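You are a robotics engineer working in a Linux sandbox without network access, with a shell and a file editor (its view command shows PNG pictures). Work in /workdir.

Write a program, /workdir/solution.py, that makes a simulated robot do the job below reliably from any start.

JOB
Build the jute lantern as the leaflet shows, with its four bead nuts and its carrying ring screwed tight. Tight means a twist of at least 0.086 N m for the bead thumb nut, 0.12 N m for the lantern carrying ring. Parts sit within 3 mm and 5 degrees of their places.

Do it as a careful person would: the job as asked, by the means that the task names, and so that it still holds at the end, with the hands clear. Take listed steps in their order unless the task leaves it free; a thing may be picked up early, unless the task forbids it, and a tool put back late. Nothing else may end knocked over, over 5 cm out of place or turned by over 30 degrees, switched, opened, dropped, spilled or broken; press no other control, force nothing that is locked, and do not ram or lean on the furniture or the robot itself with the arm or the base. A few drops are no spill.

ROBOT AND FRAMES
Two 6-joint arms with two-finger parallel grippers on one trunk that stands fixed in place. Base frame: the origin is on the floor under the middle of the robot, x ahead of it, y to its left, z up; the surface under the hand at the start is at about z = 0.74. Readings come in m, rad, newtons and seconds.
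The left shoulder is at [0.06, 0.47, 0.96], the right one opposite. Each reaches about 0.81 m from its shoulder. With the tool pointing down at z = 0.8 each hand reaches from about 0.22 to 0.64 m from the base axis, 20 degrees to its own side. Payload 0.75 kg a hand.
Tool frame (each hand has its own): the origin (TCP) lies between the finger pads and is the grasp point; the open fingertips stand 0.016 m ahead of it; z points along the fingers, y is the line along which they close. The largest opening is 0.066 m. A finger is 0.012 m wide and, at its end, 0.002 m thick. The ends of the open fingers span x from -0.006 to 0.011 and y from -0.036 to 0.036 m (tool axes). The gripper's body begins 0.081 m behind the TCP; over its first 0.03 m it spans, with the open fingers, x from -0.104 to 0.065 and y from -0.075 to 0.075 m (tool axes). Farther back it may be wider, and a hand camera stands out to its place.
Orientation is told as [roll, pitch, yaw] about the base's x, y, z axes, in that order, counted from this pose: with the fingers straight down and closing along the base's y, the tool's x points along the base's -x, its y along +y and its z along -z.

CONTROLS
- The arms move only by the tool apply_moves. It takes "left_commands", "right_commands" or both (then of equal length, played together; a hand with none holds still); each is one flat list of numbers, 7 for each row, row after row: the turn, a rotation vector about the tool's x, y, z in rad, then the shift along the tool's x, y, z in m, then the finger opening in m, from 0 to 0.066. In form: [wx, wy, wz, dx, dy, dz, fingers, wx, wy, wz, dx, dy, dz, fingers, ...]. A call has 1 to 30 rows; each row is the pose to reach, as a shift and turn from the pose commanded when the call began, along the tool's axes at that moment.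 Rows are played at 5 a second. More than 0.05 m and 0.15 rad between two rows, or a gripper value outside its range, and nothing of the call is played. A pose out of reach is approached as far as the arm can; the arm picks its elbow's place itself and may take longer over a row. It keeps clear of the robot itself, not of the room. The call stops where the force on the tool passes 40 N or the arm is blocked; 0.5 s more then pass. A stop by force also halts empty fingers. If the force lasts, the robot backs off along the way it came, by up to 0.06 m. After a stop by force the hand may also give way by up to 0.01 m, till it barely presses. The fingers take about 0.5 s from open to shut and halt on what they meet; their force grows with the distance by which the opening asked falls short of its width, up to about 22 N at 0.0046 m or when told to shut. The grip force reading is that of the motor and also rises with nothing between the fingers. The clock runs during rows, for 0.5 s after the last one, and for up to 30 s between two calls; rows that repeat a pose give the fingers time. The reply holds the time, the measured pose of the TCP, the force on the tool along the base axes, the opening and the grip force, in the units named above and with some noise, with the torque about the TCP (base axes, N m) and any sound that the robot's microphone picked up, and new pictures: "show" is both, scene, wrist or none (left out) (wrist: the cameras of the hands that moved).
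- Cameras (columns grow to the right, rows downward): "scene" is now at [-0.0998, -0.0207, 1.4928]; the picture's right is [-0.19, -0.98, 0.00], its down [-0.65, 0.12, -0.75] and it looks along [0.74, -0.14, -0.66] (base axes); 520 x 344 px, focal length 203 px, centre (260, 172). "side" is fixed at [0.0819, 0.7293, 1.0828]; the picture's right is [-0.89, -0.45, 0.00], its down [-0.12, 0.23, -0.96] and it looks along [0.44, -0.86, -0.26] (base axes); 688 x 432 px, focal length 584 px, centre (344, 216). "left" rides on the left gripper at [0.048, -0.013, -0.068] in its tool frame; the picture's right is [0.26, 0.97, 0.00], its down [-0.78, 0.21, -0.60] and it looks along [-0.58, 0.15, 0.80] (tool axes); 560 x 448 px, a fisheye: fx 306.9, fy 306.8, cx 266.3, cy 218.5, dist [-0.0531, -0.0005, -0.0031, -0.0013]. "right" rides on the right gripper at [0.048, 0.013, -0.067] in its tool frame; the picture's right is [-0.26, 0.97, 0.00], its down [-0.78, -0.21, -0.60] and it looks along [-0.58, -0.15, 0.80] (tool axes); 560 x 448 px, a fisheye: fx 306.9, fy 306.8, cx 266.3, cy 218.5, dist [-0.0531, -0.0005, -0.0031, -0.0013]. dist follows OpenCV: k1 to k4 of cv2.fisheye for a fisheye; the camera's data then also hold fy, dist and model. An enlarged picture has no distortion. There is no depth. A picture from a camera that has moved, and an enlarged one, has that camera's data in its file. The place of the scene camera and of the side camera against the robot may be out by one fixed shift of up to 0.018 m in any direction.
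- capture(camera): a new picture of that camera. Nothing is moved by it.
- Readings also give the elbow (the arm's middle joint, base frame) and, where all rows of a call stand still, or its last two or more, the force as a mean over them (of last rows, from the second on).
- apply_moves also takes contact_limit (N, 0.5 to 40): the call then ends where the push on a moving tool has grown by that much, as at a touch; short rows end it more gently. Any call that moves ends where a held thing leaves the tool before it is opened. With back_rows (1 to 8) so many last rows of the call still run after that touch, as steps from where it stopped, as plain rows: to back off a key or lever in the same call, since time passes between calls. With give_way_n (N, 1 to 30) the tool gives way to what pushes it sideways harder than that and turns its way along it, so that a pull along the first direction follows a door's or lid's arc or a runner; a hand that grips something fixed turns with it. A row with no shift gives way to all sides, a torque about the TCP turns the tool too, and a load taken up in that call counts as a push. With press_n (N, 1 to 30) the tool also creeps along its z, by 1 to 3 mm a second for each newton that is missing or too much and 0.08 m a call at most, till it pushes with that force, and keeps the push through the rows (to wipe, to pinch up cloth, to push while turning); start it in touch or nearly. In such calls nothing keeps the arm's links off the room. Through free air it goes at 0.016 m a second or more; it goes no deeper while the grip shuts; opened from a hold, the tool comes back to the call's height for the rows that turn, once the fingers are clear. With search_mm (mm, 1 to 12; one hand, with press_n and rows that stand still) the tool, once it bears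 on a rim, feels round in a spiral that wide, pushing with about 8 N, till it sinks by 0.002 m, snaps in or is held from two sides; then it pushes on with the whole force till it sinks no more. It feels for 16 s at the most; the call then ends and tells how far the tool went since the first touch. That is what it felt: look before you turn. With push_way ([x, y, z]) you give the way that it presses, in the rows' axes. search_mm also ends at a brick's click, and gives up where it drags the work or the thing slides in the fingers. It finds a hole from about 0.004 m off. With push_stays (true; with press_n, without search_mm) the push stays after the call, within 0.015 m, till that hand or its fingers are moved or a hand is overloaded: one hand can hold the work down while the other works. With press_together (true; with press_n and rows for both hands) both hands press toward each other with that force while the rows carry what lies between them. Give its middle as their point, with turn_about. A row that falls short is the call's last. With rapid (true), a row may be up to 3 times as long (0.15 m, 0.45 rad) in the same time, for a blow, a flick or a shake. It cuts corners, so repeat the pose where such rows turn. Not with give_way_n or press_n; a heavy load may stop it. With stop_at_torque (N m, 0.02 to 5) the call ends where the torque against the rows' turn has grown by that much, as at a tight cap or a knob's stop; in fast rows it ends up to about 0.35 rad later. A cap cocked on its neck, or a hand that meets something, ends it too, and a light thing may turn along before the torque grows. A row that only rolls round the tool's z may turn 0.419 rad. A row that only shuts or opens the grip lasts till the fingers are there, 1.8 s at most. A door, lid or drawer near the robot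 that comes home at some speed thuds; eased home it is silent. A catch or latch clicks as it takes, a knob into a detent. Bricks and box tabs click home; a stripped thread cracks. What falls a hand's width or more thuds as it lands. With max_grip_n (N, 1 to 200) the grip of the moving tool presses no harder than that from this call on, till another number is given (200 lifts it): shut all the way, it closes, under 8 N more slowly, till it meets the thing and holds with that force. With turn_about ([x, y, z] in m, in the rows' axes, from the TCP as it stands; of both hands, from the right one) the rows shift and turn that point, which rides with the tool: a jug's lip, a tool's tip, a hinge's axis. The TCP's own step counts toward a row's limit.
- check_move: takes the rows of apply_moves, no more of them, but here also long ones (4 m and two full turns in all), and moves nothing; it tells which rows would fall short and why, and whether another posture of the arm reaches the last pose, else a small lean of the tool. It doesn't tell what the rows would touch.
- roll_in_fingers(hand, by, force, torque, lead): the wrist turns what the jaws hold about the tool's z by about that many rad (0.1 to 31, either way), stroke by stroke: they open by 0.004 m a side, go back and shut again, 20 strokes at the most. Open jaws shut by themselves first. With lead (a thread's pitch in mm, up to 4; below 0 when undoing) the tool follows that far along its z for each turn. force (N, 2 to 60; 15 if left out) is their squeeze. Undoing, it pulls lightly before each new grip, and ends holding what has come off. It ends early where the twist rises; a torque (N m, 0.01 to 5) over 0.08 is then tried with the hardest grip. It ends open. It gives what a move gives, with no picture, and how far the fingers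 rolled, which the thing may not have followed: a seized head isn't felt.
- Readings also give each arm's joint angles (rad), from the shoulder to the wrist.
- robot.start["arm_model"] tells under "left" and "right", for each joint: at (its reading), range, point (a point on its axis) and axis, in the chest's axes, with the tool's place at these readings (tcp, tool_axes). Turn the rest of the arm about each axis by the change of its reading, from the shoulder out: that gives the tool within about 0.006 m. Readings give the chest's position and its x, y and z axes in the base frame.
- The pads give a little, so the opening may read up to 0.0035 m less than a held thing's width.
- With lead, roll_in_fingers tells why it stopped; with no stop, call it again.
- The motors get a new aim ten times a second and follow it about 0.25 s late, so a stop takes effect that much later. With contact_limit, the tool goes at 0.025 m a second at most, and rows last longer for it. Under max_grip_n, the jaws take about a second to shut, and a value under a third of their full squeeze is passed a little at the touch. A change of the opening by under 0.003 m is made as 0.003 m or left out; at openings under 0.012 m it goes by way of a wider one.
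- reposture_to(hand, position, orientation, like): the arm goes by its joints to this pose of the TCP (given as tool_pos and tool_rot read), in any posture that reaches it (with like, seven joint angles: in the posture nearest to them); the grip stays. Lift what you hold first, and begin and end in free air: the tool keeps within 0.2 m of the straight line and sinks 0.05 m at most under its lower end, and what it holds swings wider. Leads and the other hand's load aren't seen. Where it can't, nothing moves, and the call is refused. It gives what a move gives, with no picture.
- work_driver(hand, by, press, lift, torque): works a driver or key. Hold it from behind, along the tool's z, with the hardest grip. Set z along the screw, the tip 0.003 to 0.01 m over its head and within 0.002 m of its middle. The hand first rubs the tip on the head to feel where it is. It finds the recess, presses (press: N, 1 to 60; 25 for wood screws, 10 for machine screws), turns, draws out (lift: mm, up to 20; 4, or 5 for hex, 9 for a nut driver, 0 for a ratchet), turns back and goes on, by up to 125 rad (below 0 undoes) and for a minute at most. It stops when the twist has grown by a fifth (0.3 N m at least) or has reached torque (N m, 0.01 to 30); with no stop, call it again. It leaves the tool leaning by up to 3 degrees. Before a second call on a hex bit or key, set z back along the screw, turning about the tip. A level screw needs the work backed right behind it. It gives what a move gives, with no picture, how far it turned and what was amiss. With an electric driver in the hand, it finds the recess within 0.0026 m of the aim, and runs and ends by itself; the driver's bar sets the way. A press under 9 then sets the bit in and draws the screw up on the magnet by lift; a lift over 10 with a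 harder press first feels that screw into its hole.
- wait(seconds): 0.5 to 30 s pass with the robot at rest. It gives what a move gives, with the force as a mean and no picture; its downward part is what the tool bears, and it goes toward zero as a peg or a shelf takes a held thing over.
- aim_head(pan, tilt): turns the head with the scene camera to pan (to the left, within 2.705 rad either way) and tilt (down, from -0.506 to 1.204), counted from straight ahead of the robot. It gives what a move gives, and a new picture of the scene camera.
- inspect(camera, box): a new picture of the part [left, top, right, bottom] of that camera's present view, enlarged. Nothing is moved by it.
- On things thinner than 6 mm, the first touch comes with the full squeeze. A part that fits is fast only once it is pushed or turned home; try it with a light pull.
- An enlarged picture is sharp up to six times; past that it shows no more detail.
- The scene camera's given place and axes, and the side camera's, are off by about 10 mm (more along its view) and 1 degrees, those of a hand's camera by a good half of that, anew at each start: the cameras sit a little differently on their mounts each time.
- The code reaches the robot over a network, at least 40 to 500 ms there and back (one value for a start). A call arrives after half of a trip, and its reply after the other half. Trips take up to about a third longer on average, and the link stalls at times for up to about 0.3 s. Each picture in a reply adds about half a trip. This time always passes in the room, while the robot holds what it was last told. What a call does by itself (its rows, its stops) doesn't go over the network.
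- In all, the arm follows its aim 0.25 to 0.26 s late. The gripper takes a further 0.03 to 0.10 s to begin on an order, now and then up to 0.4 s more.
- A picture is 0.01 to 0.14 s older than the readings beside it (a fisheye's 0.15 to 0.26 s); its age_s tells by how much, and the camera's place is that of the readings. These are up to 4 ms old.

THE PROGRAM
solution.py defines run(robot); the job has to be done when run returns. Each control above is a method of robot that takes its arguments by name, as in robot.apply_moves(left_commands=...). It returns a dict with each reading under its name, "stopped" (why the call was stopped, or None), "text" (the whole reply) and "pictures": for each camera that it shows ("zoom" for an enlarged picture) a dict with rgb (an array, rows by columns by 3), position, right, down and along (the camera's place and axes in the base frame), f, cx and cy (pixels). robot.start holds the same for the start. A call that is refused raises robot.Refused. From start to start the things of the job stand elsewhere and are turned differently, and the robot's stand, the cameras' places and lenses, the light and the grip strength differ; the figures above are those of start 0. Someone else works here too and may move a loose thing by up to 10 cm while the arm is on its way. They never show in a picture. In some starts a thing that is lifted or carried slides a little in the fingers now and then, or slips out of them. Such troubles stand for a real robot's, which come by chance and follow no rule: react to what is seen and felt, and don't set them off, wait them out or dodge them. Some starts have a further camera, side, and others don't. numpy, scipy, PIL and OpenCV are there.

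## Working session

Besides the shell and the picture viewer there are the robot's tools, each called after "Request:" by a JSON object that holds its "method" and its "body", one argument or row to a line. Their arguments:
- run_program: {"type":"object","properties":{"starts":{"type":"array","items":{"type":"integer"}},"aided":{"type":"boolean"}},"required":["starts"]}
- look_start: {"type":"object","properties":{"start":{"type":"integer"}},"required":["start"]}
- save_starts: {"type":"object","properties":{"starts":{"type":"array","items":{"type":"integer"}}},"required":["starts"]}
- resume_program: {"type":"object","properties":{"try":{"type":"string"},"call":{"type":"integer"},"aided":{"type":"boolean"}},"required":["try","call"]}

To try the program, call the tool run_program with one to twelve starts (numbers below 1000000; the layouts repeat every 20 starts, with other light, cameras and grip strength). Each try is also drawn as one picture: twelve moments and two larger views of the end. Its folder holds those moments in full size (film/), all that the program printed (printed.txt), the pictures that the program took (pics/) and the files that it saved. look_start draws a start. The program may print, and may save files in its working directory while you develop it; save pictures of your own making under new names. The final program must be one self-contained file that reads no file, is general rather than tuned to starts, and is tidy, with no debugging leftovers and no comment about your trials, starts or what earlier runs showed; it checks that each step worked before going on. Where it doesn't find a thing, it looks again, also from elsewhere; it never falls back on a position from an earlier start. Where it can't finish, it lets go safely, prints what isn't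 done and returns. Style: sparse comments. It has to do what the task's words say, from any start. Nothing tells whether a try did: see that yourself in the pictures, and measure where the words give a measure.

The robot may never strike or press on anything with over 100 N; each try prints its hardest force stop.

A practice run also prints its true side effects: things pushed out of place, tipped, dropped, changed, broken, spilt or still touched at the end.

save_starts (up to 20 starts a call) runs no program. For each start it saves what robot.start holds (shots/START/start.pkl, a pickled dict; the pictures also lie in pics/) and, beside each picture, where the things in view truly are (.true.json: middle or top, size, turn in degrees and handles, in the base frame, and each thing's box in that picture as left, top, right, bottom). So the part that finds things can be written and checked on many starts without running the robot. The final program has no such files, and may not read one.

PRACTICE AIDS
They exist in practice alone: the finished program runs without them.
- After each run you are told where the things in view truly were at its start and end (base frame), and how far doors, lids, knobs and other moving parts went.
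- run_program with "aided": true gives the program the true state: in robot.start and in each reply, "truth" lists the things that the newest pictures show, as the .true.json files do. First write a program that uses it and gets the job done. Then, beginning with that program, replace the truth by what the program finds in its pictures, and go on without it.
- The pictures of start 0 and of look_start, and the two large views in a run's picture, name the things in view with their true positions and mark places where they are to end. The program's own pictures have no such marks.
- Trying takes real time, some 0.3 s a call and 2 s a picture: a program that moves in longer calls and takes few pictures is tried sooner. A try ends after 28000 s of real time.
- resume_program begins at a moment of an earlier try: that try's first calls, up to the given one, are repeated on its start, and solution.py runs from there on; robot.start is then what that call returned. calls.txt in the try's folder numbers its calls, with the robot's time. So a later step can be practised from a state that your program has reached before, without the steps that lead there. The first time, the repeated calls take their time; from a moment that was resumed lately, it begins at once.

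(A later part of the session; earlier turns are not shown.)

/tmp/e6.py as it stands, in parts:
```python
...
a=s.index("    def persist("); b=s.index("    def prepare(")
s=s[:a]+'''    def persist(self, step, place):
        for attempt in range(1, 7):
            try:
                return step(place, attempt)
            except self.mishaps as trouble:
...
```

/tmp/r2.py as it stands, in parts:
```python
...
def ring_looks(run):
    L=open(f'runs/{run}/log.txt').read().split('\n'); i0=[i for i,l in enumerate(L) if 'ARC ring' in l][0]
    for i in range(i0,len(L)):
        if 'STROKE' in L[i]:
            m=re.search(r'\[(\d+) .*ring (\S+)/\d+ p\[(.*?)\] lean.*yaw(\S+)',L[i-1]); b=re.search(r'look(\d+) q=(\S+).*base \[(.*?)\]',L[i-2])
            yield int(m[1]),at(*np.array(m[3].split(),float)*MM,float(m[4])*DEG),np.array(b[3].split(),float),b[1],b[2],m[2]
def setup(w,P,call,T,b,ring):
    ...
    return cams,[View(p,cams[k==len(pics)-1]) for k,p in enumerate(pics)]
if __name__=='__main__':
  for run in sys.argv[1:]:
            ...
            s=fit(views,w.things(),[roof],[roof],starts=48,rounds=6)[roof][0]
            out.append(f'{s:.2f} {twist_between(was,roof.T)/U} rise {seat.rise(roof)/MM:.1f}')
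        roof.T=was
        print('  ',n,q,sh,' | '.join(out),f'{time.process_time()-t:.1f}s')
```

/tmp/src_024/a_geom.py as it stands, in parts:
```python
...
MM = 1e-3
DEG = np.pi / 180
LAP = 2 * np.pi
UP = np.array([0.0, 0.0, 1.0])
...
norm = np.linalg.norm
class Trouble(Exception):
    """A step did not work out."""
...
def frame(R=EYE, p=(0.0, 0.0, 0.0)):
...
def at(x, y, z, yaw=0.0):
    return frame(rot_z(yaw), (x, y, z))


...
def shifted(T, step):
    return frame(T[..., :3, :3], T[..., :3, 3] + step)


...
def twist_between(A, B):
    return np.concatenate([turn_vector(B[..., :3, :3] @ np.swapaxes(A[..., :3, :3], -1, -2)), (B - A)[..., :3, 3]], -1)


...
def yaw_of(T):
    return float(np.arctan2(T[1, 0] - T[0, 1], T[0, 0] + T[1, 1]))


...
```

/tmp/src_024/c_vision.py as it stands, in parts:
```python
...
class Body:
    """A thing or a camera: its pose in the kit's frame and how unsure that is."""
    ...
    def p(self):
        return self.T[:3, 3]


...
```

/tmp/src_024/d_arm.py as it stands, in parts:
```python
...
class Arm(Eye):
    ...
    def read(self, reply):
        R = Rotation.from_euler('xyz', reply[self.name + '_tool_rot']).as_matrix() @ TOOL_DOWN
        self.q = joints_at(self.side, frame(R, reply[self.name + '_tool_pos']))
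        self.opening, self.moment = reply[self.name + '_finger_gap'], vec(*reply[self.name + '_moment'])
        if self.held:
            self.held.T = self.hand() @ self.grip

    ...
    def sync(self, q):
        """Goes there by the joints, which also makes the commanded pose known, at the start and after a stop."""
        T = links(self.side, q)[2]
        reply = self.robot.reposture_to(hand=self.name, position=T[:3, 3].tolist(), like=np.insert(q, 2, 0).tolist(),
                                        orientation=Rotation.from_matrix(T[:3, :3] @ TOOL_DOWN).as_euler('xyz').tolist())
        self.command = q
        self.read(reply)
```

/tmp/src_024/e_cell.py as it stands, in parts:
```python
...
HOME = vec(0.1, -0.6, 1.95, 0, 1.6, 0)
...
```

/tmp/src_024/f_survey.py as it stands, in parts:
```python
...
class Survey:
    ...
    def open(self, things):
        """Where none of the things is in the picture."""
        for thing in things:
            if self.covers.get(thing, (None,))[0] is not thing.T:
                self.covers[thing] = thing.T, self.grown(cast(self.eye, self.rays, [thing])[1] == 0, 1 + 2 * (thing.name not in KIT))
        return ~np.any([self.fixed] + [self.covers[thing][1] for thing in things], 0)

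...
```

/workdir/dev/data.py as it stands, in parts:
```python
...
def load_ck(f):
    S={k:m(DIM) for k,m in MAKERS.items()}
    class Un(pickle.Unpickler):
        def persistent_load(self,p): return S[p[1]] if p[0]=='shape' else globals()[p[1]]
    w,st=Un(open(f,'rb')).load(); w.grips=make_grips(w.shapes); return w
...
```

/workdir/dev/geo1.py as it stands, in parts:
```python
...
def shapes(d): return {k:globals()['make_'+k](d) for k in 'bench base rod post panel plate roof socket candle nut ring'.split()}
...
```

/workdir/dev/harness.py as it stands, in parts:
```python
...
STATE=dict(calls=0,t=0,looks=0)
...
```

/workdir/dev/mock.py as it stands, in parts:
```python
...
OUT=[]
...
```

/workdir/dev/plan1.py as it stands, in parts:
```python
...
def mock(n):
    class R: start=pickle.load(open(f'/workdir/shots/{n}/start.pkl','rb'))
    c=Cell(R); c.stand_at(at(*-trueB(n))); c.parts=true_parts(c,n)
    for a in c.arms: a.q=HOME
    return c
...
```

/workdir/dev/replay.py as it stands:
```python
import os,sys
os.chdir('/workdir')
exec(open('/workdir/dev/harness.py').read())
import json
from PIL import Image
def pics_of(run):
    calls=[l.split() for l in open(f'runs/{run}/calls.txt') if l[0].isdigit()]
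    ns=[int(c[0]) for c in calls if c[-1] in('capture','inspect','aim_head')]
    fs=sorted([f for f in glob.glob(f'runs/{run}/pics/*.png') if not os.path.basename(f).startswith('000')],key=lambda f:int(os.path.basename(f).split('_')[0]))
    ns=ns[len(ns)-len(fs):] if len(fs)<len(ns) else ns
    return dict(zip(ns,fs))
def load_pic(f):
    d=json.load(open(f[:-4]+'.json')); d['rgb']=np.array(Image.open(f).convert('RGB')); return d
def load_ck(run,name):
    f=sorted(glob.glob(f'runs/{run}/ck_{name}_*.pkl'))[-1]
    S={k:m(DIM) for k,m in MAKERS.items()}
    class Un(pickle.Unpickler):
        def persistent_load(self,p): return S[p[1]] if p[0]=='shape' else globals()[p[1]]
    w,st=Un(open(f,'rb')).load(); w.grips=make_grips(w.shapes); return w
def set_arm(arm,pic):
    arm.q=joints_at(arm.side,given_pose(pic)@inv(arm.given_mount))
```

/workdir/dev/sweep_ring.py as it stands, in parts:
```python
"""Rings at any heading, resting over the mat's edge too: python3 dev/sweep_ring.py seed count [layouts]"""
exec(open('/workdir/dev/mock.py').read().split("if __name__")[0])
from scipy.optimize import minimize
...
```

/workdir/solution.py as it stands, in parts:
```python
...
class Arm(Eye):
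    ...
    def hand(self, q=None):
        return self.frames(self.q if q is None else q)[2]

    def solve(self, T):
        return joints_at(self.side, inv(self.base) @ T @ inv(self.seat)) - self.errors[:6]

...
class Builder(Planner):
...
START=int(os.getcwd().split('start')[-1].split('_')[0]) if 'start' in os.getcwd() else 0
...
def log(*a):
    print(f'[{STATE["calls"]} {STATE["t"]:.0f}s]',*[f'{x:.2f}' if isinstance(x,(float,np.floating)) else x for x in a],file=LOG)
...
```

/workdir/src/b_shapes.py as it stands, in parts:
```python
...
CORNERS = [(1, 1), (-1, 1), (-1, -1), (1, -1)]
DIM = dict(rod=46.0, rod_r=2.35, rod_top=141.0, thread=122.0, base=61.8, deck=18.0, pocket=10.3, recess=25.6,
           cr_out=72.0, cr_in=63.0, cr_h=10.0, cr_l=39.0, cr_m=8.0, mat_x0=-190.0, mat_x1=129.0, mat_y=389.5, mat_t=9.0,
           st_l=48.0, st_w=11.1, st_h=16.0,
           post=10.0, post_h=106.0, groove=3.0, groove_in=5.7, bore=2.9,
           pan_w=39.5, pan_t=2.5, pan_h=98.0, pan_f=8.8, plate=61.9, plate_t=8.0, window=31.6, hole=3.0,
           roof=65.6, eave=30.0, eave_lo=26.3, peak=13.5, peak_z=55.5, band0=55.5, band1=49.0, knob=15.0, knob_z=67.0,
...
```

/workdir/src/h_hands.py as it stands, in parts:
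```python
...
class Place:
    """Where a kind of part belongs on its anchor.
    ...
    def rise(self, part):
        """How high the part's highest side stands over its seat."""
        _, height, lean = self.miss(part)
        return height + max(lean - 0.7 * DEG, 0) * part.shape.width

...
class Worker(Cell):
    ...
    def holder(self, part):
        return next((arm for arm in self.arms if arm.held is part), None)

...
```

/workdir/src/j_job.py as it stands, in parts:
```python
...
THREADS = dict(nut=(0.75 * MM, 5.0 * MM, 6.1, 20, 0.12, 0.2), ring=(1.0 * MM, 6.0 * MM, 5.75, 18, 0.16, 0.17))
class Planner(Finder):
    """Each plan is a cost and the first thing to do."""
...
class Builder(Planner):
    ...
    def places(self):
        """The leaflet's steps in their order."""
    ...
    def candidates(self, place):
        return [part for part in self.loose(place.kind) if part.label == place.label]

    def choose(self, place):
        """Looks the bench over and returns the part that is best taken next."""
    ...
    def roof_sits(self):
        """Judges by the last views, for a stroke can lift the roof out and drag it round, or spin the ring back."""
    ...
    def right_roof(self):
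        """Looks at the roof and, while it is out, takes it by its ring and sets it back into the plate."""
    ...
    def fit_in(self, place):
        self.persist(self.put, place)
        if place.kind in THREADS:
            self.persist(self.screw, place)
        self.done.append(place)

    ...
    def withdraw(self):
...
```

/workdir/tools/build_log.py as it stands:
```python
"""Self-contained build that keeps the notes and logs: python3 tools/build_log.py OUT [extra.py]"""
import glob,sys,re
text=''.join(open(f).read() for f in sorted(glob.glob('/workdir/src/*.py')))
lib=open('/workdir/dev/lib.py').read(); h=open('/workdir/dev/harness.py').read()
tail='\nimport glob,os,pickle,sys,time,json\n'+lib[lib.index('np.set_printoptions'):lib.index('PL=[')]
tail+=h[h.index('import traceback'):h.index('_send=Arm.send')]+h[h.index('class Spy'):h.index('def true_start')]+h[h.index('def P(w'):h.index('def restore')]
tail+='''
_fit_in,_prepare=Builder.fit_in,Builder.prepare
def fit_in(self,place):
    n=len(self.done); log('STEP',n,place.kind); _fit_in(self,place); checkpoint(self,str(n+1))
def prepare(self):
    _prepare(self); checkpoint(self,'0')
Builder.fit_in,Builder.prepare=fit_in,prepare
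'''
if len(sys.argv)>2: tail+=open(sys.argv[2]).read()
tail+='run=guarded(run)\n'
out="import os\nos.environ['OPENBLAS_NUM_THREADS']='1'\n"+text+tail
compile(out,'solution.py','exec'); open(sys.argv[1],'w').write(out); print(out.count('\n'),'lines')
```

```bash
cd /workdir; export OPENBLAS_NUM_THREADS=1; cat /tmp/m_a.txt | tail -n +2
cat > /tmp/r3.py <<'E'
import sys
src=open('/tmp/r2.py').read(); exec(src[:src.index("if __name__")])
def note(*a): OUT.append(str(a[1:3]))
for run in sys.argv[1:]:
    w=load_ck(run,'16'); P=pics_of(run); roof=w.built[-1]; plate=[p for p in w.built if p.name=='plate'][0]
    w.parts=[p for p in w.parts if p.name!='ring']; ring=Body('ring',frame(),w.shapes['ring']); w.parts.append(ring); w.built.append(ring)
    seat=Place('roof', plate, (0, 0, 1), [7]); print(run); w.done=[seat]
    looks=list(ring_looks(run))
    for call,T,b,n,q,sh in looks[:2]+looks[-8:]:
        cams,w.views=setup(w,P,call,T,b,ring); was=roof.T; OUT=[]; t=time.process_time()
        s=w.roof_sits()
        print('  ',n,q,sh,s,f'rise {seat.rise(roof)/MM:.1f}',twist_between(was,roof.T)/U,'ring',twist_between(T,ring.T)/U,' '.join(OUT),f'{time.process_time()-t:.1f}s')
E
(python3 /tmp/r3.py 024_start162 023_start134 > /tmp/r3a.txt 2>&1 &); python3 /tmp/r3.py 024_start150 024_start149; sleep 10; cat /tmp/r3a.txt
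```

```text
024_start150
   213 0.83 0.75 True rise 0.0 [ 0.    0.    0.27  0.89  0.08 -0.  ] ring [-0.29  0.01  0.18  0.23 -0.14 -0.18] ('roof', [0.84]) ('ring', [0.75]) 0.1s
   214 0.81 0.77 True rise 0.0 [-0.   -0.   -0.07  0.03  0.02 -0.  ] ring [-0.31  0.04 -0.32  0.4  -0.07 -0.04] ('roof', [0.82]) ('ring', [0.76]) 0.1s
   221 0.81 0.77 True rise 0.0 [ 0.    0.    0.21 -0.22  0.05  0.  ] ring [-0.33  0.02  0.15  0.14 -0.07  0.19] ('roof', [0.83]) ('ring', [0.76]) 0.1s
   222 0.81 0.75 True rise 0.0 [-0.   -0.   -0.2   0.42 -0.26  0.  ] ring [-0.38  0.04 -0.2   0.53 -0.19 -0.16] ('roof', [0.82]) ('ring', [0.75]) 0.1s
   223 0.81 0.76 True rise 0.0 [-0.   -0.   -0.05  0.2  -0.03 -0.  ] ring [-0.34  0.05 -0.21  0.76 -0.21 -0.18] ('roof', [0.82]) ('ring', [0.75]) 0.1s
   224 0.83 0.77 True rise 0.0 [ 0.    0.    0.01 -0.41 -0.    0.  ] ring [-0.24 -0.07 -0.11  0.31 -0.34  0.03] ('roof', [0.83]) ('ring', [0.77]) 0.1s
   225 0.41 0.43 False rise 12.1 [ 6.71  1.47  8.2  -3.3   3.13  5.07] ring [ 6.02  2.81 19.52 -0.97 -4.82  4.65] ('roof', [0.83]) ('ring', [0.74]) 0.1s
   228 0.83 0.51 True rise 0.0 [-6.66 -1.64 -8.16  3.11 -2.86 -5.07] ring [-0.23  0.24 62.81 -0.06 -0.07 -4.03] ('roof', [0.83]) ('ring', [0.43, 0.56, 0.58, 0.44, 0.4, 0.38]) 0.4s
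   229 0.83 0.56 True rise 0.0 [-0.   -0.   -0.09  0.35 -0.12  0.  ] ring [-0.32  0.1  88.96  0.54 -0.24 -0.16] ('roof', [0.83]) ('ring', [0.53, 0.57, 0.54, 0.71]) 0.3s
   230 0.82 0.58 True rise 0.0 [ 0.    0.    0.11  0.04 -0.07  0.  ] ring [-0.16  0.14 89.01  0.54 -0.23 -0.27] ('roof', [0.82]) ('ring', [0.53, 0.57, 0.75]) 0.2s
024_start149
   217 0.82 0.77 True rise 0.0 [-0.   -0.   -0.08 -0.19 -0.02  0.  ] ring [-0.54  0.59  0.06  0.07  0.19 -0.16] ('roof', [0.81]) ('ring', [0.73]) 0.1s
   218 0.82 0.75 True rise 0.0 [ 0.    0.    0.11  0.25  0.   -0.  ] ring [-0.54  0.6  -0.43  0.32  0.06 -0.57] ('roof', [0.82]) ('ring', [0.74]) 0.1s
   235 0.82 0.78 True rise -0.0 [-0.   -0.   -0.02 -0.04 -0.17  0.  ] ring [-0.53  0.59  0.01  0.32 -0.11 -0.53] ('roof', [0.82]) ('ring', [0.74]) 0.1s
   236 0.82 0.72 True rise 0.0 [ 0.    0.    0.03  0.21 -0.27  0.  ] ring [-0.54  0.68 -0.55  0.49 -0.26 -0.9 ] ('roof', [0.8]) ('ring', [0.72]) 0.1s
   237 0.82 0.75 True rise 0.0 [-0.   -0.   -0.07 -0.26  0.16  0.  ] ring [-0.59  0.54  0.39  0.27 -0.2  -0.42] ('roof', [0.81]) ('ring', [0.74]) 0.1s
   238 0.82 0.73 True rise 0.0 [ 0.    0.    0.07  0.26  0.01 -0.  ] ring [-0.5   0.63 -0.19  0.48 -0.25 -0.8 ] ('roof', [0.81]) ('ring', [0.71]) 0.1s
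   239 0.82 0.75 True rise -0.0 [-0.   -0.   -0.04 -0.15 -0.06  0.  ] ring [-0.59  0.56  0.29  0.57 -0.13 -0.8 ] ('roof', [0.81]) ('ring', [0.74]) 0.1s
   240 0.84 0.71 True rise 0.0 [-0.   -0.   -0.08  0.17  0.09 -0.  ] ring [-0.42  0.4   0.36 -0.03 -0.66 -0.26] ('roof', [0.83]) ('ring', [0.72]) 0.1s
   241 0.83 0.75 True rise 0.0 [ 0.    0.    0.04 -0.04  0.02  0.  ] ring [-0.47  0.48  0.6   0.04 -0.4  -0.32] ('roof', [0.84]) ('ring', [0.76]) 0.1s
   242 0.84 0.73 True rise 0.0 [ 0.    0.    0.02 -0.07  0.    0.  ] ring [-0.44  0.48  0.42  0.02 -0.39 -0.33] ('roof', [0.84]) ('ring', [0.71]) 0.1s
024_start162
   232 0.82 0.72 True rise 0.0 [ 0.    0.    0.01  0.34 -0.08  0.  ] ring [-0.11  0.02 -1.34 -0.06 -0.54 -0.34] ('roof', [0.79]) ('ring', [0.71]) 0.1s
   233 0.32 0.46 False rise 7.5 [ 0.02 -0.26 39.61 -2.87  0.4   7.47] ring [-0.07 -0.08  8.01 -2.53 -0.13  6.16] ('roof', [0.31, 0.3, 0.31, 0.72]) ('ring', [0.77]) 0.5s
   253 0.81 0.78 True rise 0.0 [ -0.02   0.26 -39.3    3.05  -0.38  -7.47] ring [-0.13  0.08  1.74  0.19 -0.2  -8.23] ('roof', [0.27, 0.78]) ('ring', [0.47, 0.42, 0.36, 0.39, 0.4, 0.44]) 0.5s
   254 0.80 0.75 True rise 0.0 [-0.   -0.   -0.03 -0.14  0.02  0.  ] ring [-0.08 -0.01 -1.5   0.05 -0.47 -0.37] ('roof', [0.77]) ('ring', [0.74]) 0.1s
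   255 0.80 0.77 True rise 0.0 [ 0.    0.    0.07 -0.03 -0.09  0.  ] ring [-0.24  0.14  0.02 -0.06 -0.47 -0.54] ('roof', [0.77]) ('ring', [0.78]) 0.1s
   256 0.79 0.70 True rise 0.0 [-0.   -0.   -0.08 -0.14 -0.07  0.  ] ring [-0.14  0.09 -1.22 -0.13 -0.75 -0.36] ('roof', [0.77]) ('ring', [0.69]) 0.1s
   257 0.38 0.44 False rise 7.3 [  0.23  -0.13 -14.3    3.55  -1.03   7.26] ring [ 0.    0.04 -3.95  3.77 -3.03  7.06] ('roof', [0.77]) ('ring', [0.79]) 0.1s
   258 0.35 0.43 False rise 10.2 [ 3.5  -1.37  6.35 -0.42  9.85 -0.86] ring [ 3.65 -1.44 -4.22  1.48  5.26 -1.95] ('roof', [0.78]) ('ring', [0.45, 0.38, 0.4, 0.37, 0.38, 0.39]) 0.4s
   259 0.36 0.40 False rise 8.8 [-1.86  0.29 -8.66  4.3  -4.47  0.67] ring [ 1.79 -1.06 14.54  5.02  2.52  1.84] ('roof', [0.77]) ('ring', [0.53, 0.49, 0.42, 0.37, 0.42, 0.45]) 0.4s
   260 0.49 0.38 False rise 16.2 [-8.38 -4.05 15.81 -2.85 -7.53  0.49] ring [ -6.4   -5.3  -12.81  -0.43   0.28   0.6 ] ('roof', [0.75]) ('ring', [0.45, 0.4, 0.44, 0.37, 0.38, 0.44]) 0.4s
023_start134
   227 0.33 0.36 False rise 11.4 [  2.38   3.1  -19.94  -5.94   7.23   7.5 ] ring [ 2.55  3.09 -0.08 -2.33  3.14  7.29] ('roof', [0.3, 0.81]) ('ring', [0.73]) 0.2s
   228 0.29 0.37 False rise 11.4 [0. 0. 0. 0. 0. 0.] ring [ 4.07  1.52 63.3  -4.    3.56  0.38] ('roof', [0.3, 0.24, 0.25, 0.23, 0.25, 0.32, 0.32]) ('ring', [0.3, 0.37, 0.37, 0.34, 0.35, 0.32]) 1.1s
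   247 0.81 0.69 True rise 0.0 [-2.43 -3.06 20.4   6.14 -7.23 -7.5 ] ring [-0.25  0.36 -8.52 -0.25 -0.11 -8.09] ('roof', [0.56, 0.81]) ('ring', [0.42, 0.41, 0.35, 0.32, 0.39, 0.41]) 0.5s
   248 0.80 0.72 True rise 0.0 [-0.   -0.   -0.22  0.31  0.03 -0.  ] ring [-0.33  0.37  0.08  0.63  0.45 -0.05] ('roof', [0.8]) ('ring', [0.73]) 0.1s
   249 0.80 0.74 True rise 0.0 [ 0.    0.    0.11 -0.1   0.07  0.  ] ring [-0.44  0.41 -0.34  0.19  0.32  0.33] ('roof', [0.8]) ('ring', [0.73]) 0.1s
   250 0.81 0.72 True rise 0.0 [-0.   -0.   -0.01 -0.03 -0.04  0.  ] ring [-0.36  0.38  0.24  0.28  0.33  0.18] ('roof', [0.8]) ('ring', [0.7]) 0.1s
   251 0.80 0.74 True rise 0.0 [-0.   -0.   -0.   -0.03  0.02  0.  ] ring [-0.5   0.35 -0.26  0.09  0.29  0.39] ('roof', [0.81]) ('ring', [0.74]) 0.1s
   252 0.81 0.73 True rise 0.0 [ 0.    0.    0.1   0.16 -0.04 -0.  ] ring [-0.35  0.27 -0.06  0.21  0.11  0.04] ('roof', [0.82]) ('ring', [0.72]) 0.1s
   253 0.81 0.72 True rise -0.0 [-0.   -0.   -0.05 -0.17  0.06  0.  ] ring [-0.34  0.38 -0.03  0.08  0.2   0.23] ('roof', [0.81]) ('ring', [0.71]) 0.1s
   254 0.82 0.71 True rise -0.0 [-0.   -0.   -0.02  0.12 -0.04 -0.  ] ring [-0.31  0.4   0.42  0.22  0.23  0.06] ('roof', [0.82]) ('ring', [0.73]) 0.1s
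```

```bash
cd /workdir; cat /tmp/m_a.txt | cut -c1-200; ps aux | grep mock | head
```

```text
1 3201s cpu41 | soc: picL4.1 setL4.0 picR2.7 insR2.7 | can: picR3.3 insR3.2 | pos: picL2.7 insL2.7 | pos: picR1.3 insR1.0 | pos: picR0.4 insR0.4 | pos: picL1.4 setL1.4 picR0.2 insR0.1 | pan: picR3.6 i
agent     6751  0.0  0.0   4320  2624 ?        S    04:50   0:00 grep mock
```

```bash
cd /workdir; export OPENBLAS_NUM_THREADS=1; sleep 15; cat /tmp/m_a.txt | tail -n +2; ps aux | grep mock | head -2
```

```text
agent     6771  0.0  0.0   4320  2672 ?        S    04:51   0:00 grep mock
```

```bash
cd /workdir; export OPENBLAS_NUM_THREADS=1; kill -INT 6692; sleep 1; cat /tmp/m_a.txt | tail -n +2 | cut -c1-200; kill 6692; timeout 40 python3 dev/mock.py -v 15 | cut -c1-200 | tail -40
```

```text
15 2953s cpu117 | soc: picL3.3 setL3.3 picR1.9 insR1.5 | can: picR3.6 setR3.4 picR2.9 setR2.8 picR0.7 insR0.7 | pos: picL1.1 insL0.8 | pos: picR0.4 insR0.3 | pos: picL0.2 insL0.2 | pos: picR0.1 insR0.
```

```bash
cd /workdir; cat /tmp/m_a.txt | tail -n +2; cat > /tmp/prof.py <<'E'
import sys,cProfile,pstats
sys.argv=['x']
src=open('/workdir/dev/mock.py').read(); exec(src[:src.index("if __name__")])
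w,R=setup(15)
def go():
  for place in itertools.islice(w.places(),2):
    R.place=place; t=time.process_time(); w.fit_in(place); print(place.kind,time.process_time()-t,OUT,flush=True)
_plan=Planner.plan
def plan(*a,**k):
    t=time.process_time(); r=_plan(*a,**k); print('plan',time.process_time()-t,flush=True); return r
Planner.plan=plan
go()
E
OPENBLAS_NUM_THREADS=1 python3 /tmp/prof.py
```

```text
15 2953s cpu117 | soc: picL3.3 setL3.3 picR1.9 insR1.5 | can: picR3.6 setR3.4 picR2.9 setR2.8 picR0.7 insR0.7 | pos: picL1.1 insL0.8 | pos: picR0.4 insR0.3 | pos: picL0.2 insL0.2 | pos: picR0.1 insR0.1 | pan: picR0.7 insR0.7 | pan: picL0.5 insL0.5 | pan: picL0.6 insL0.5 | pan: picR0.1 insR0.1 | pla: picL0.2 insL0.2 | nut: picR1.1 insR0.3 arcR84@40 379s | nut: picR1.1 insR0.2 arcR132@30 323s | nut: picL1.0 insL0.1 arcR132@30 325s | nut: picR0.7 insR0.1 arcR216@0 241s | roo: picR0.1 insR0.1 | rin: picR1.3 insR1.1 arcR124@40 537s
plan 4.906048955999999
plan 3.163144644000001
plan 5.804365764
plan 0.3420085220000004
socket 18.044685538 ['picL3.3', 'setL3.3', 'picR1.9', 'insR1.5']
plan 26.463145053999998
plan 23.819017065999994
plan 15.803240714999987
plan 7.392962357000002
plan 1.8244445720000044
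plan 0.16087169099999699
candle 79.21696270800001 ['picL3.3', 'setL3.3', 'picR1.9', 'insR1.5', 'picR3.6', 'setR3.4', 'picR2.9', 'setR2.8', 'picR0.7', 'insR0.7']
```

```bash
cd /workdir; cat > dev/mock3.py <<'E'
"""right_roof dry run: python3 dev/mock3.py layouts"""
import sys
lay=[int(a) for a in sys.argv[1:] if a.isdigit()]
src=open('/workdir/dev/mock.py').read(); exec(src[:src.index("if __name__")])
rng=np.random.default_rng(1)
for n in lay:
    w,R=setup(n)
    for place in w.places():
        p=min(w.candidates(place),key=lambda p:norm(p.p-place.T[:3,3])); p.T=shifted(place.T,-UP*THREADS.get(place.kind,[0,0])[1]); w.built.append(p)
        if place.kind!='ring': w.done.append(place)
    R.place=place; roof,ring=w.built[-2:]; T0,T1=roof.T,ring.T; res=[]
    for k in range(8):
        move=at(*rng.normal(size=2)*3*MM,7.3*MM,rng.uniform(-45,15)*DEG)
        roof.T,ring.T=move@T0,move@T1@at(0,0,0,rng.uniform(0,LAP)); R.low=1; t=time.process_time(); STATE['t']=0
        for a in w.arms: a.held=a.hold=None; a.sync(HOME)
        try: w.right_roof(); res.append(f'ok{R.low/MM:.1f}/{STATE["t"]:.0f}s')
        except Trouble as e: res.append(f'FAIL({e} {yaw_of(move)/DEG:.0f})')
    print(n,*res,f'{time.process_time()-t:.1f}',flush=True)
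E
export OPENBLAS_NUM_THREADS=1; python3 dev/mock3.py 0 1 3 4 5 6 8 10 16 17 18
```

```text
0 ok10.0/41s ok10.0/35s ok10.0/43s ok10.0/38s ok10.0/40s ok10.0/36s ok10.0/44s ok10.0/42s 0.2
1 ok10.0/39s ok10.0/46s ok10.0/42s ok10.0/35s ok10.0/46s ok10.0/45s ok10.0/49s ok10.0/35s 0.2
3 ok10.0/39s ok10.0/44s ok10.0/48s ok10.0/43s ok10.0/44s ok10.0/46s ok10.0/46s ok10.0/42s 0.2
4 ok10.0/43s ok10.0/41s ok10.0/49s ok10.0/50s ok10.0/48s ok10.0/42s ok10.0/47s ok10.0/49s 0.2
5 ok10.0/35s ok10.0/42s ok10.0/44s ok10.0/50s ok10.0/40s ok10.0/44s ok10.0/47s ok10.0/46s 0.2
6 ok10.0/50s ok10.0/45s ok10.0/50s ok10.0/45s ok10.0/45s ok10.0/46s ok10.0/47s ok10.0/43s 0.2
8 ok10.0/36s ok10.0/47s ok10.0/34s ok10.0/40s ok10.0/35s ok10.0/40s ok10.0/36s ok10.0/44s 0.2
10 ok10.0/46s ok10.0/44s ok10.0/41s ok10.0/39s ok10.0/37s ok10.0/37s ok10.0/39s ok10.0/47s 0.2
16 ok10.0/37s ok10.0/45s ok10.0/40s ok10.0/45s ok10.0/37s ok10.0/43s ok10.0/36s ok10.0/36s 0.2
17 ok10.0/62s ok10.0/34s ok10.0/36s ok10.0/62s ok10.0/43s ok10.0/40s ok10.0/36s ok10.0/67s 0.2
18 ok10.0/46s ok10.0/48s ok10.0/42s ok10.0/44s ok10.0/43s ok10.0/43s ok10.0/37s ok10.0/44s 0.3
```

```bash
cd /workdir; cat > /tmp/w.py <<'E'
import sys
src=open('/workdir/dev/mock.py').read(); exec(src[:src.index("if __name__")])
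for n,kind in ((1,'socket'),(5,'post'),(8,'panel'),(10,'nut')):
    w,R=setup(n)
    place=[p for p in itertools.islice(w.places(),11) if p.kind==kind] or [Place('nut', w.base, (*np.multiply(CORNERS[0], DIM['rod']), 139), [9.5], slack=1.5)]
    R.place=place=place[0]; part=w.choose(place); w.plan([part],place)[2](); arm=w.holder(part); z=part.p[2]
    def no(part): raise Trouble('x')
    w.set_aside=no
    w.withdraw(); print(n,kind,z/MM,part.p/MM,arm.held,arm.q)
E
OPENBLAS_NUM_THREADS=1 python3 /tmp/w.py; cat dev/harness.py; ls dev
```

```text
1 socket 35.99999999999981 [-77. 280.  -0.] None [ 0.1  -0.6   1.95  0.    1.6  -0.  ]
5 post 35.99999999999998 [-130. -135.   24.] None [ 0.1  -0.6   1.95 -0.    1.6   0.  ]
8 panel 37.99999999999985 [  80. -335.   18.] None [ 0.1  -0.6   1.95 -0.    1.6   0.  ]
10 nut 43.000000000000256 [-112. -252.    9.] None [ 0.1  -0.6   1.95  0.    1.6  -0.  ]
exec(open('/workdir/dev/plan1.py').read().split("if __name__")[0].replace('Cell(R)','Builder(R)'))
import traceback
cv2.setNumThreads(1)
START=int(os.getcwd().split('start')[-1].split('_')[0]) if 'start' in os.getcwd() else 0
LOG=open('log.txt','w',buffering=1) if 'runs' in os.getcwd() else sys.stdout
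STATE=dict(calls=0,t=0,looks=0)
U=np.r_[[DEG]*3,[MM]*3]
def log(*a):
    print(f'[{STATE["calls"]} {STATE["t"]:.0f}s]',*[f'{x:.2f}' if isinstance(x,(float,np.floating)) else x for x in a],file=LOG)
def note(*a):
    log(*a)
    if a[0]=='TROUBLE' and 'Error' in a[1] or 'LinAlg' in str(a[-1]): traceback.print_exc(file=LOG)
SERVO=[]
_send=Arm.send
def send(self,commands,gap,**o):
    q,c=self.q,self.command
    try: _send(self,commands,gap,**o)
    finally: SERVO.append((STATE['calls'],self.name,q,c,commands[-6:],len(commands),self.q,self.lag.copy(),gap,sys._getframe(2).f_code.co_name,sys._getframe(3).f_code.co_name))
Arm.send=send
class Spy:
    def __init__(s,robot): s.r=robot; s.start=robot.start; s.Refused=robot.Refused; s.last=robot.start
    def __getattr__(s,k):
        f=getattr(s.r,k)
        def g(**kw):
            r=f(**kw); STATE['calls']+=1
            if 'time_s' in r: STATE['t']=r['time_s']
            if 'left_tool_pos' in r: s.last=r
            if r.get('stopped'): log('STOPPED',r['stopped'])
            for line in r.get('text','').split('\n'):
                if k not in('capture','inspect','aim_head') and not line.startswith(('left','right','time_s','chest','head','stopped')) and line.strip(): log('TEXT',line[:200])
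            return r
        return g
def pose_text(T): return f'p{T[:3,3]/MM} lean{np.r_[T[:2,2]/DEG]} yaw{yaw_of(T)/DEG:.1f}'
_look=Cell.look
def look(self,eyes,subjects=(),*a,**k):
    before=[e.camera().T for e in eyes]; was=[s.T for s in subjects]; t=time.process_time()
    r=_look(self,eyes,subjects,*a,**k); STATE['looks']+=1; n=STATE['looks']
    log(f'look{n}',f'q={self.quality:.2f}',*[f'{e.name[0]}{twist_between(T,e.camera().T)/U}' for e,T in zip(eyes,before)],'base',twist_between(frame(),self.base.T)[2:5]/U[2:5],f'{time.process_time()-t:.1f}s')
    for s,T,x in zip(subjects,was,r): log('   ',s.name,f'{x[0]:.2f}/{x[1]}',pose_text(s.T),'d',twist_between(T,s.T)/U)
    if self.views:
        os.makedirs('looks',exist_ok=True); W=self.things()
        sheet([overlay(v,W,self.landmarks+self.built+list(subjects),spacing=9) for v in self.views],f'looks/{n:03d}.jpg',min(3,len(self.views)))
    return r
Cell.look=look
def true_start(w):
    for a in w.arms: a.sync(HOME)
    B=trueB(START)
    pic=w.robot.aim_head(pan=float(np.arctan2(B[1],B[0]+.1)),tilt=0.86)['pictures']['scene']
    w.stand_at(at(*-B)); w.parts=true_parts(w,START)
    cam=Body('scene',shifted(given_pose(pic),-B),cov=spread(1,1,15,15))
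    fit([View(pic,cam)],w.things(),[cam],w.landmarks+w.parts,starts=64,rounds=6); cam.cov=cam.cov*9+spread(.1,.1,1,1); w.head.pose=cam
    w.look([w.head],spots=[(vec(0,y,.03),.13) for y in(-.28,0,.28)])
    w.stand_at(w.head.pose.T@inv(given_pose(pic)))
    log('footing',twist_between(at(*-B),w.trunk.T)/U)
def tune(w,a):
    w.tune(a); log(a.name,'errors',a.errors/np.r_[[DEG]*9,[MM]*3,[DEG]*3,[MM]*3],'mount',twist_between(a.given_mount,a.mount.T)/U)
def P(w,kind): return [p for p in w.parts if p.name==kind]
def guarded(go):
    def run(robot):
        try: go(Spy(robot))
        except Exception: traceback.print_exc(file=LOG); print(traceback.format_exc()[-200:])
        pickle.dump(SERVO,open('servo.pkl','wb')); print('calls',STATE['calls'],'robot s',STATE['t'],'cpu',round(time.process_time()),'MB',__import__('resource').getrusage(0).ru_maxrss//1024)
    return run

def state(w,a): r=w.robot.last; return f"gap {r[a.name+'_finger_gap']*1e3:.1f} F {r[a.name+'_finger_force']} f {np.array(r[a.name+'_ft_force'])} m {np.array(r[a.name+'_moment'])}"
def checkpoint(w,name):
    r=w.robot; views=w.views,w.surveys,w.overviews; w.views=None; w.surveys=w.overviews=[]; objs=[w,w.head,*w.arms]
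    for o in objs: o.robot=None
    import types
    def dump(o):
        if isinstance(o,(Body,Eye,Cell)): return o
    sh={id(s):k for k,s in w.shapes.items()}
    class Pk(pickle.Pickler):
        def persistent_id(self,o):
            if isinstance(o,Shape) and id(o) in sh: return ('shape',sh[id(o)])
            if isinstance(o,type) and o.__name__ in globals() and globals()[o.__name__] is o and o.__module__ not in('numpy',): return ('class',o.__name__)
    g=w.grips; w.grips=None; m=w.mishaps; w.mishaps=None
    Pk(open(f'ck_{name}_{STATE["calls"]}_{STATE["t"]:.1f}.pkl','wb')).dump((w,dict(STATE))); w.grips=g; w.mishaps=m; w.views,w.surveys,w.overviews=views
    for o in objs: o.robot=r
    log('CHECKPOINT',name)
def restore(robot):
    t=robot.start['time_s']
    if t<1: return None,None
    f=[f for f in sorted(glob.glob(f'/workdir/runs/*_start{START}*/ck_*_*_*.pkl')) if abs(float(f[:-4].split('_')[-1])-t)<.35][-1]; log('restore',f,t)
    S={k:m(DIM) for k,m in MAKERS.items()}
    class Un(pickle.Unpickler):
        def persistent_load(self,p): return S[p[1]] if p[0]=='shape' else globals()[p[1]]
    w,st=Un(open(f,'rb')).load(); STATE.update(st); w.grips=make_grips(w.shapes); w.mishaps=(Trouble,robot.Refused,ValueError); w.done=getattr(w,'done',[])
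    for o in (w,w.head,*w.arms): o.robot=robot
    return w,os.path.basename(f).split('_')[1]
__pycache__
bundle.py
data.py
ed.py
err1.py
err2.py
err3.py
exp_nut2.py
exp_screw.py
extra_cap.py
fing.py
fr.py
fr2.py
fr3.py
geo1.py
geo2.pkl
geo2.py
geo3.pkl
geo3.py
geo4.pkl
geo4.py
harness.py
k0.py
leaf.py
leaflets.pkl
lib.py
mock.py
mock2.py
mock3.py
plan1.py
plan2.py
plan3.py
replay.py
sweep_ring.py
t_find.py
t_kit.py
t_nut.py
t_ring.py
t_show.py
t_sv.py
t_tone.py
x1.py
x2.py
x3.py
```

```bash
cd /workdir; cat > dev/extra_ring.py <<'E'
_play=Arm.play
INJ=dict(n=0,ring=False)
def play(self,path,*a,**k):
    if STATE['t']>1480: raise RuntimeError('time')
    if INJ['ring'] and 'stop_at_torque' in k and START in (161,154,170,172):
        INJ['n']+=1
        if INJ['n']==4:
            T=self.hand(path); ang=np.cumsum(np.r_[0,norm(twist_between(T[:-1],T[1:])[:,:3],axis=1)]); left=ang[-1]-ang
            path=self.solve(shifted(T,np.outer(np.clip((50*DEG-left)/(20*DEG),0,1)*13*MM,UP))); log('INJECT')
    return _play(self,path,*a,**k)
Arm.play=play
_places=Builder.places
def places(self):
    for place in _places(self):
        INJ['ring']=place.kind=='ring'
        if place.kind in ('post','plate','roof','ring') or place.kind in ROUND and START in (141,157,155,140,167): yield place
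Builder.places=places
E
python3 tools/build_log.py solution.py dev/extra_ring.py; cp -r src /tmp/src_025
```

```text
2585 lines
```

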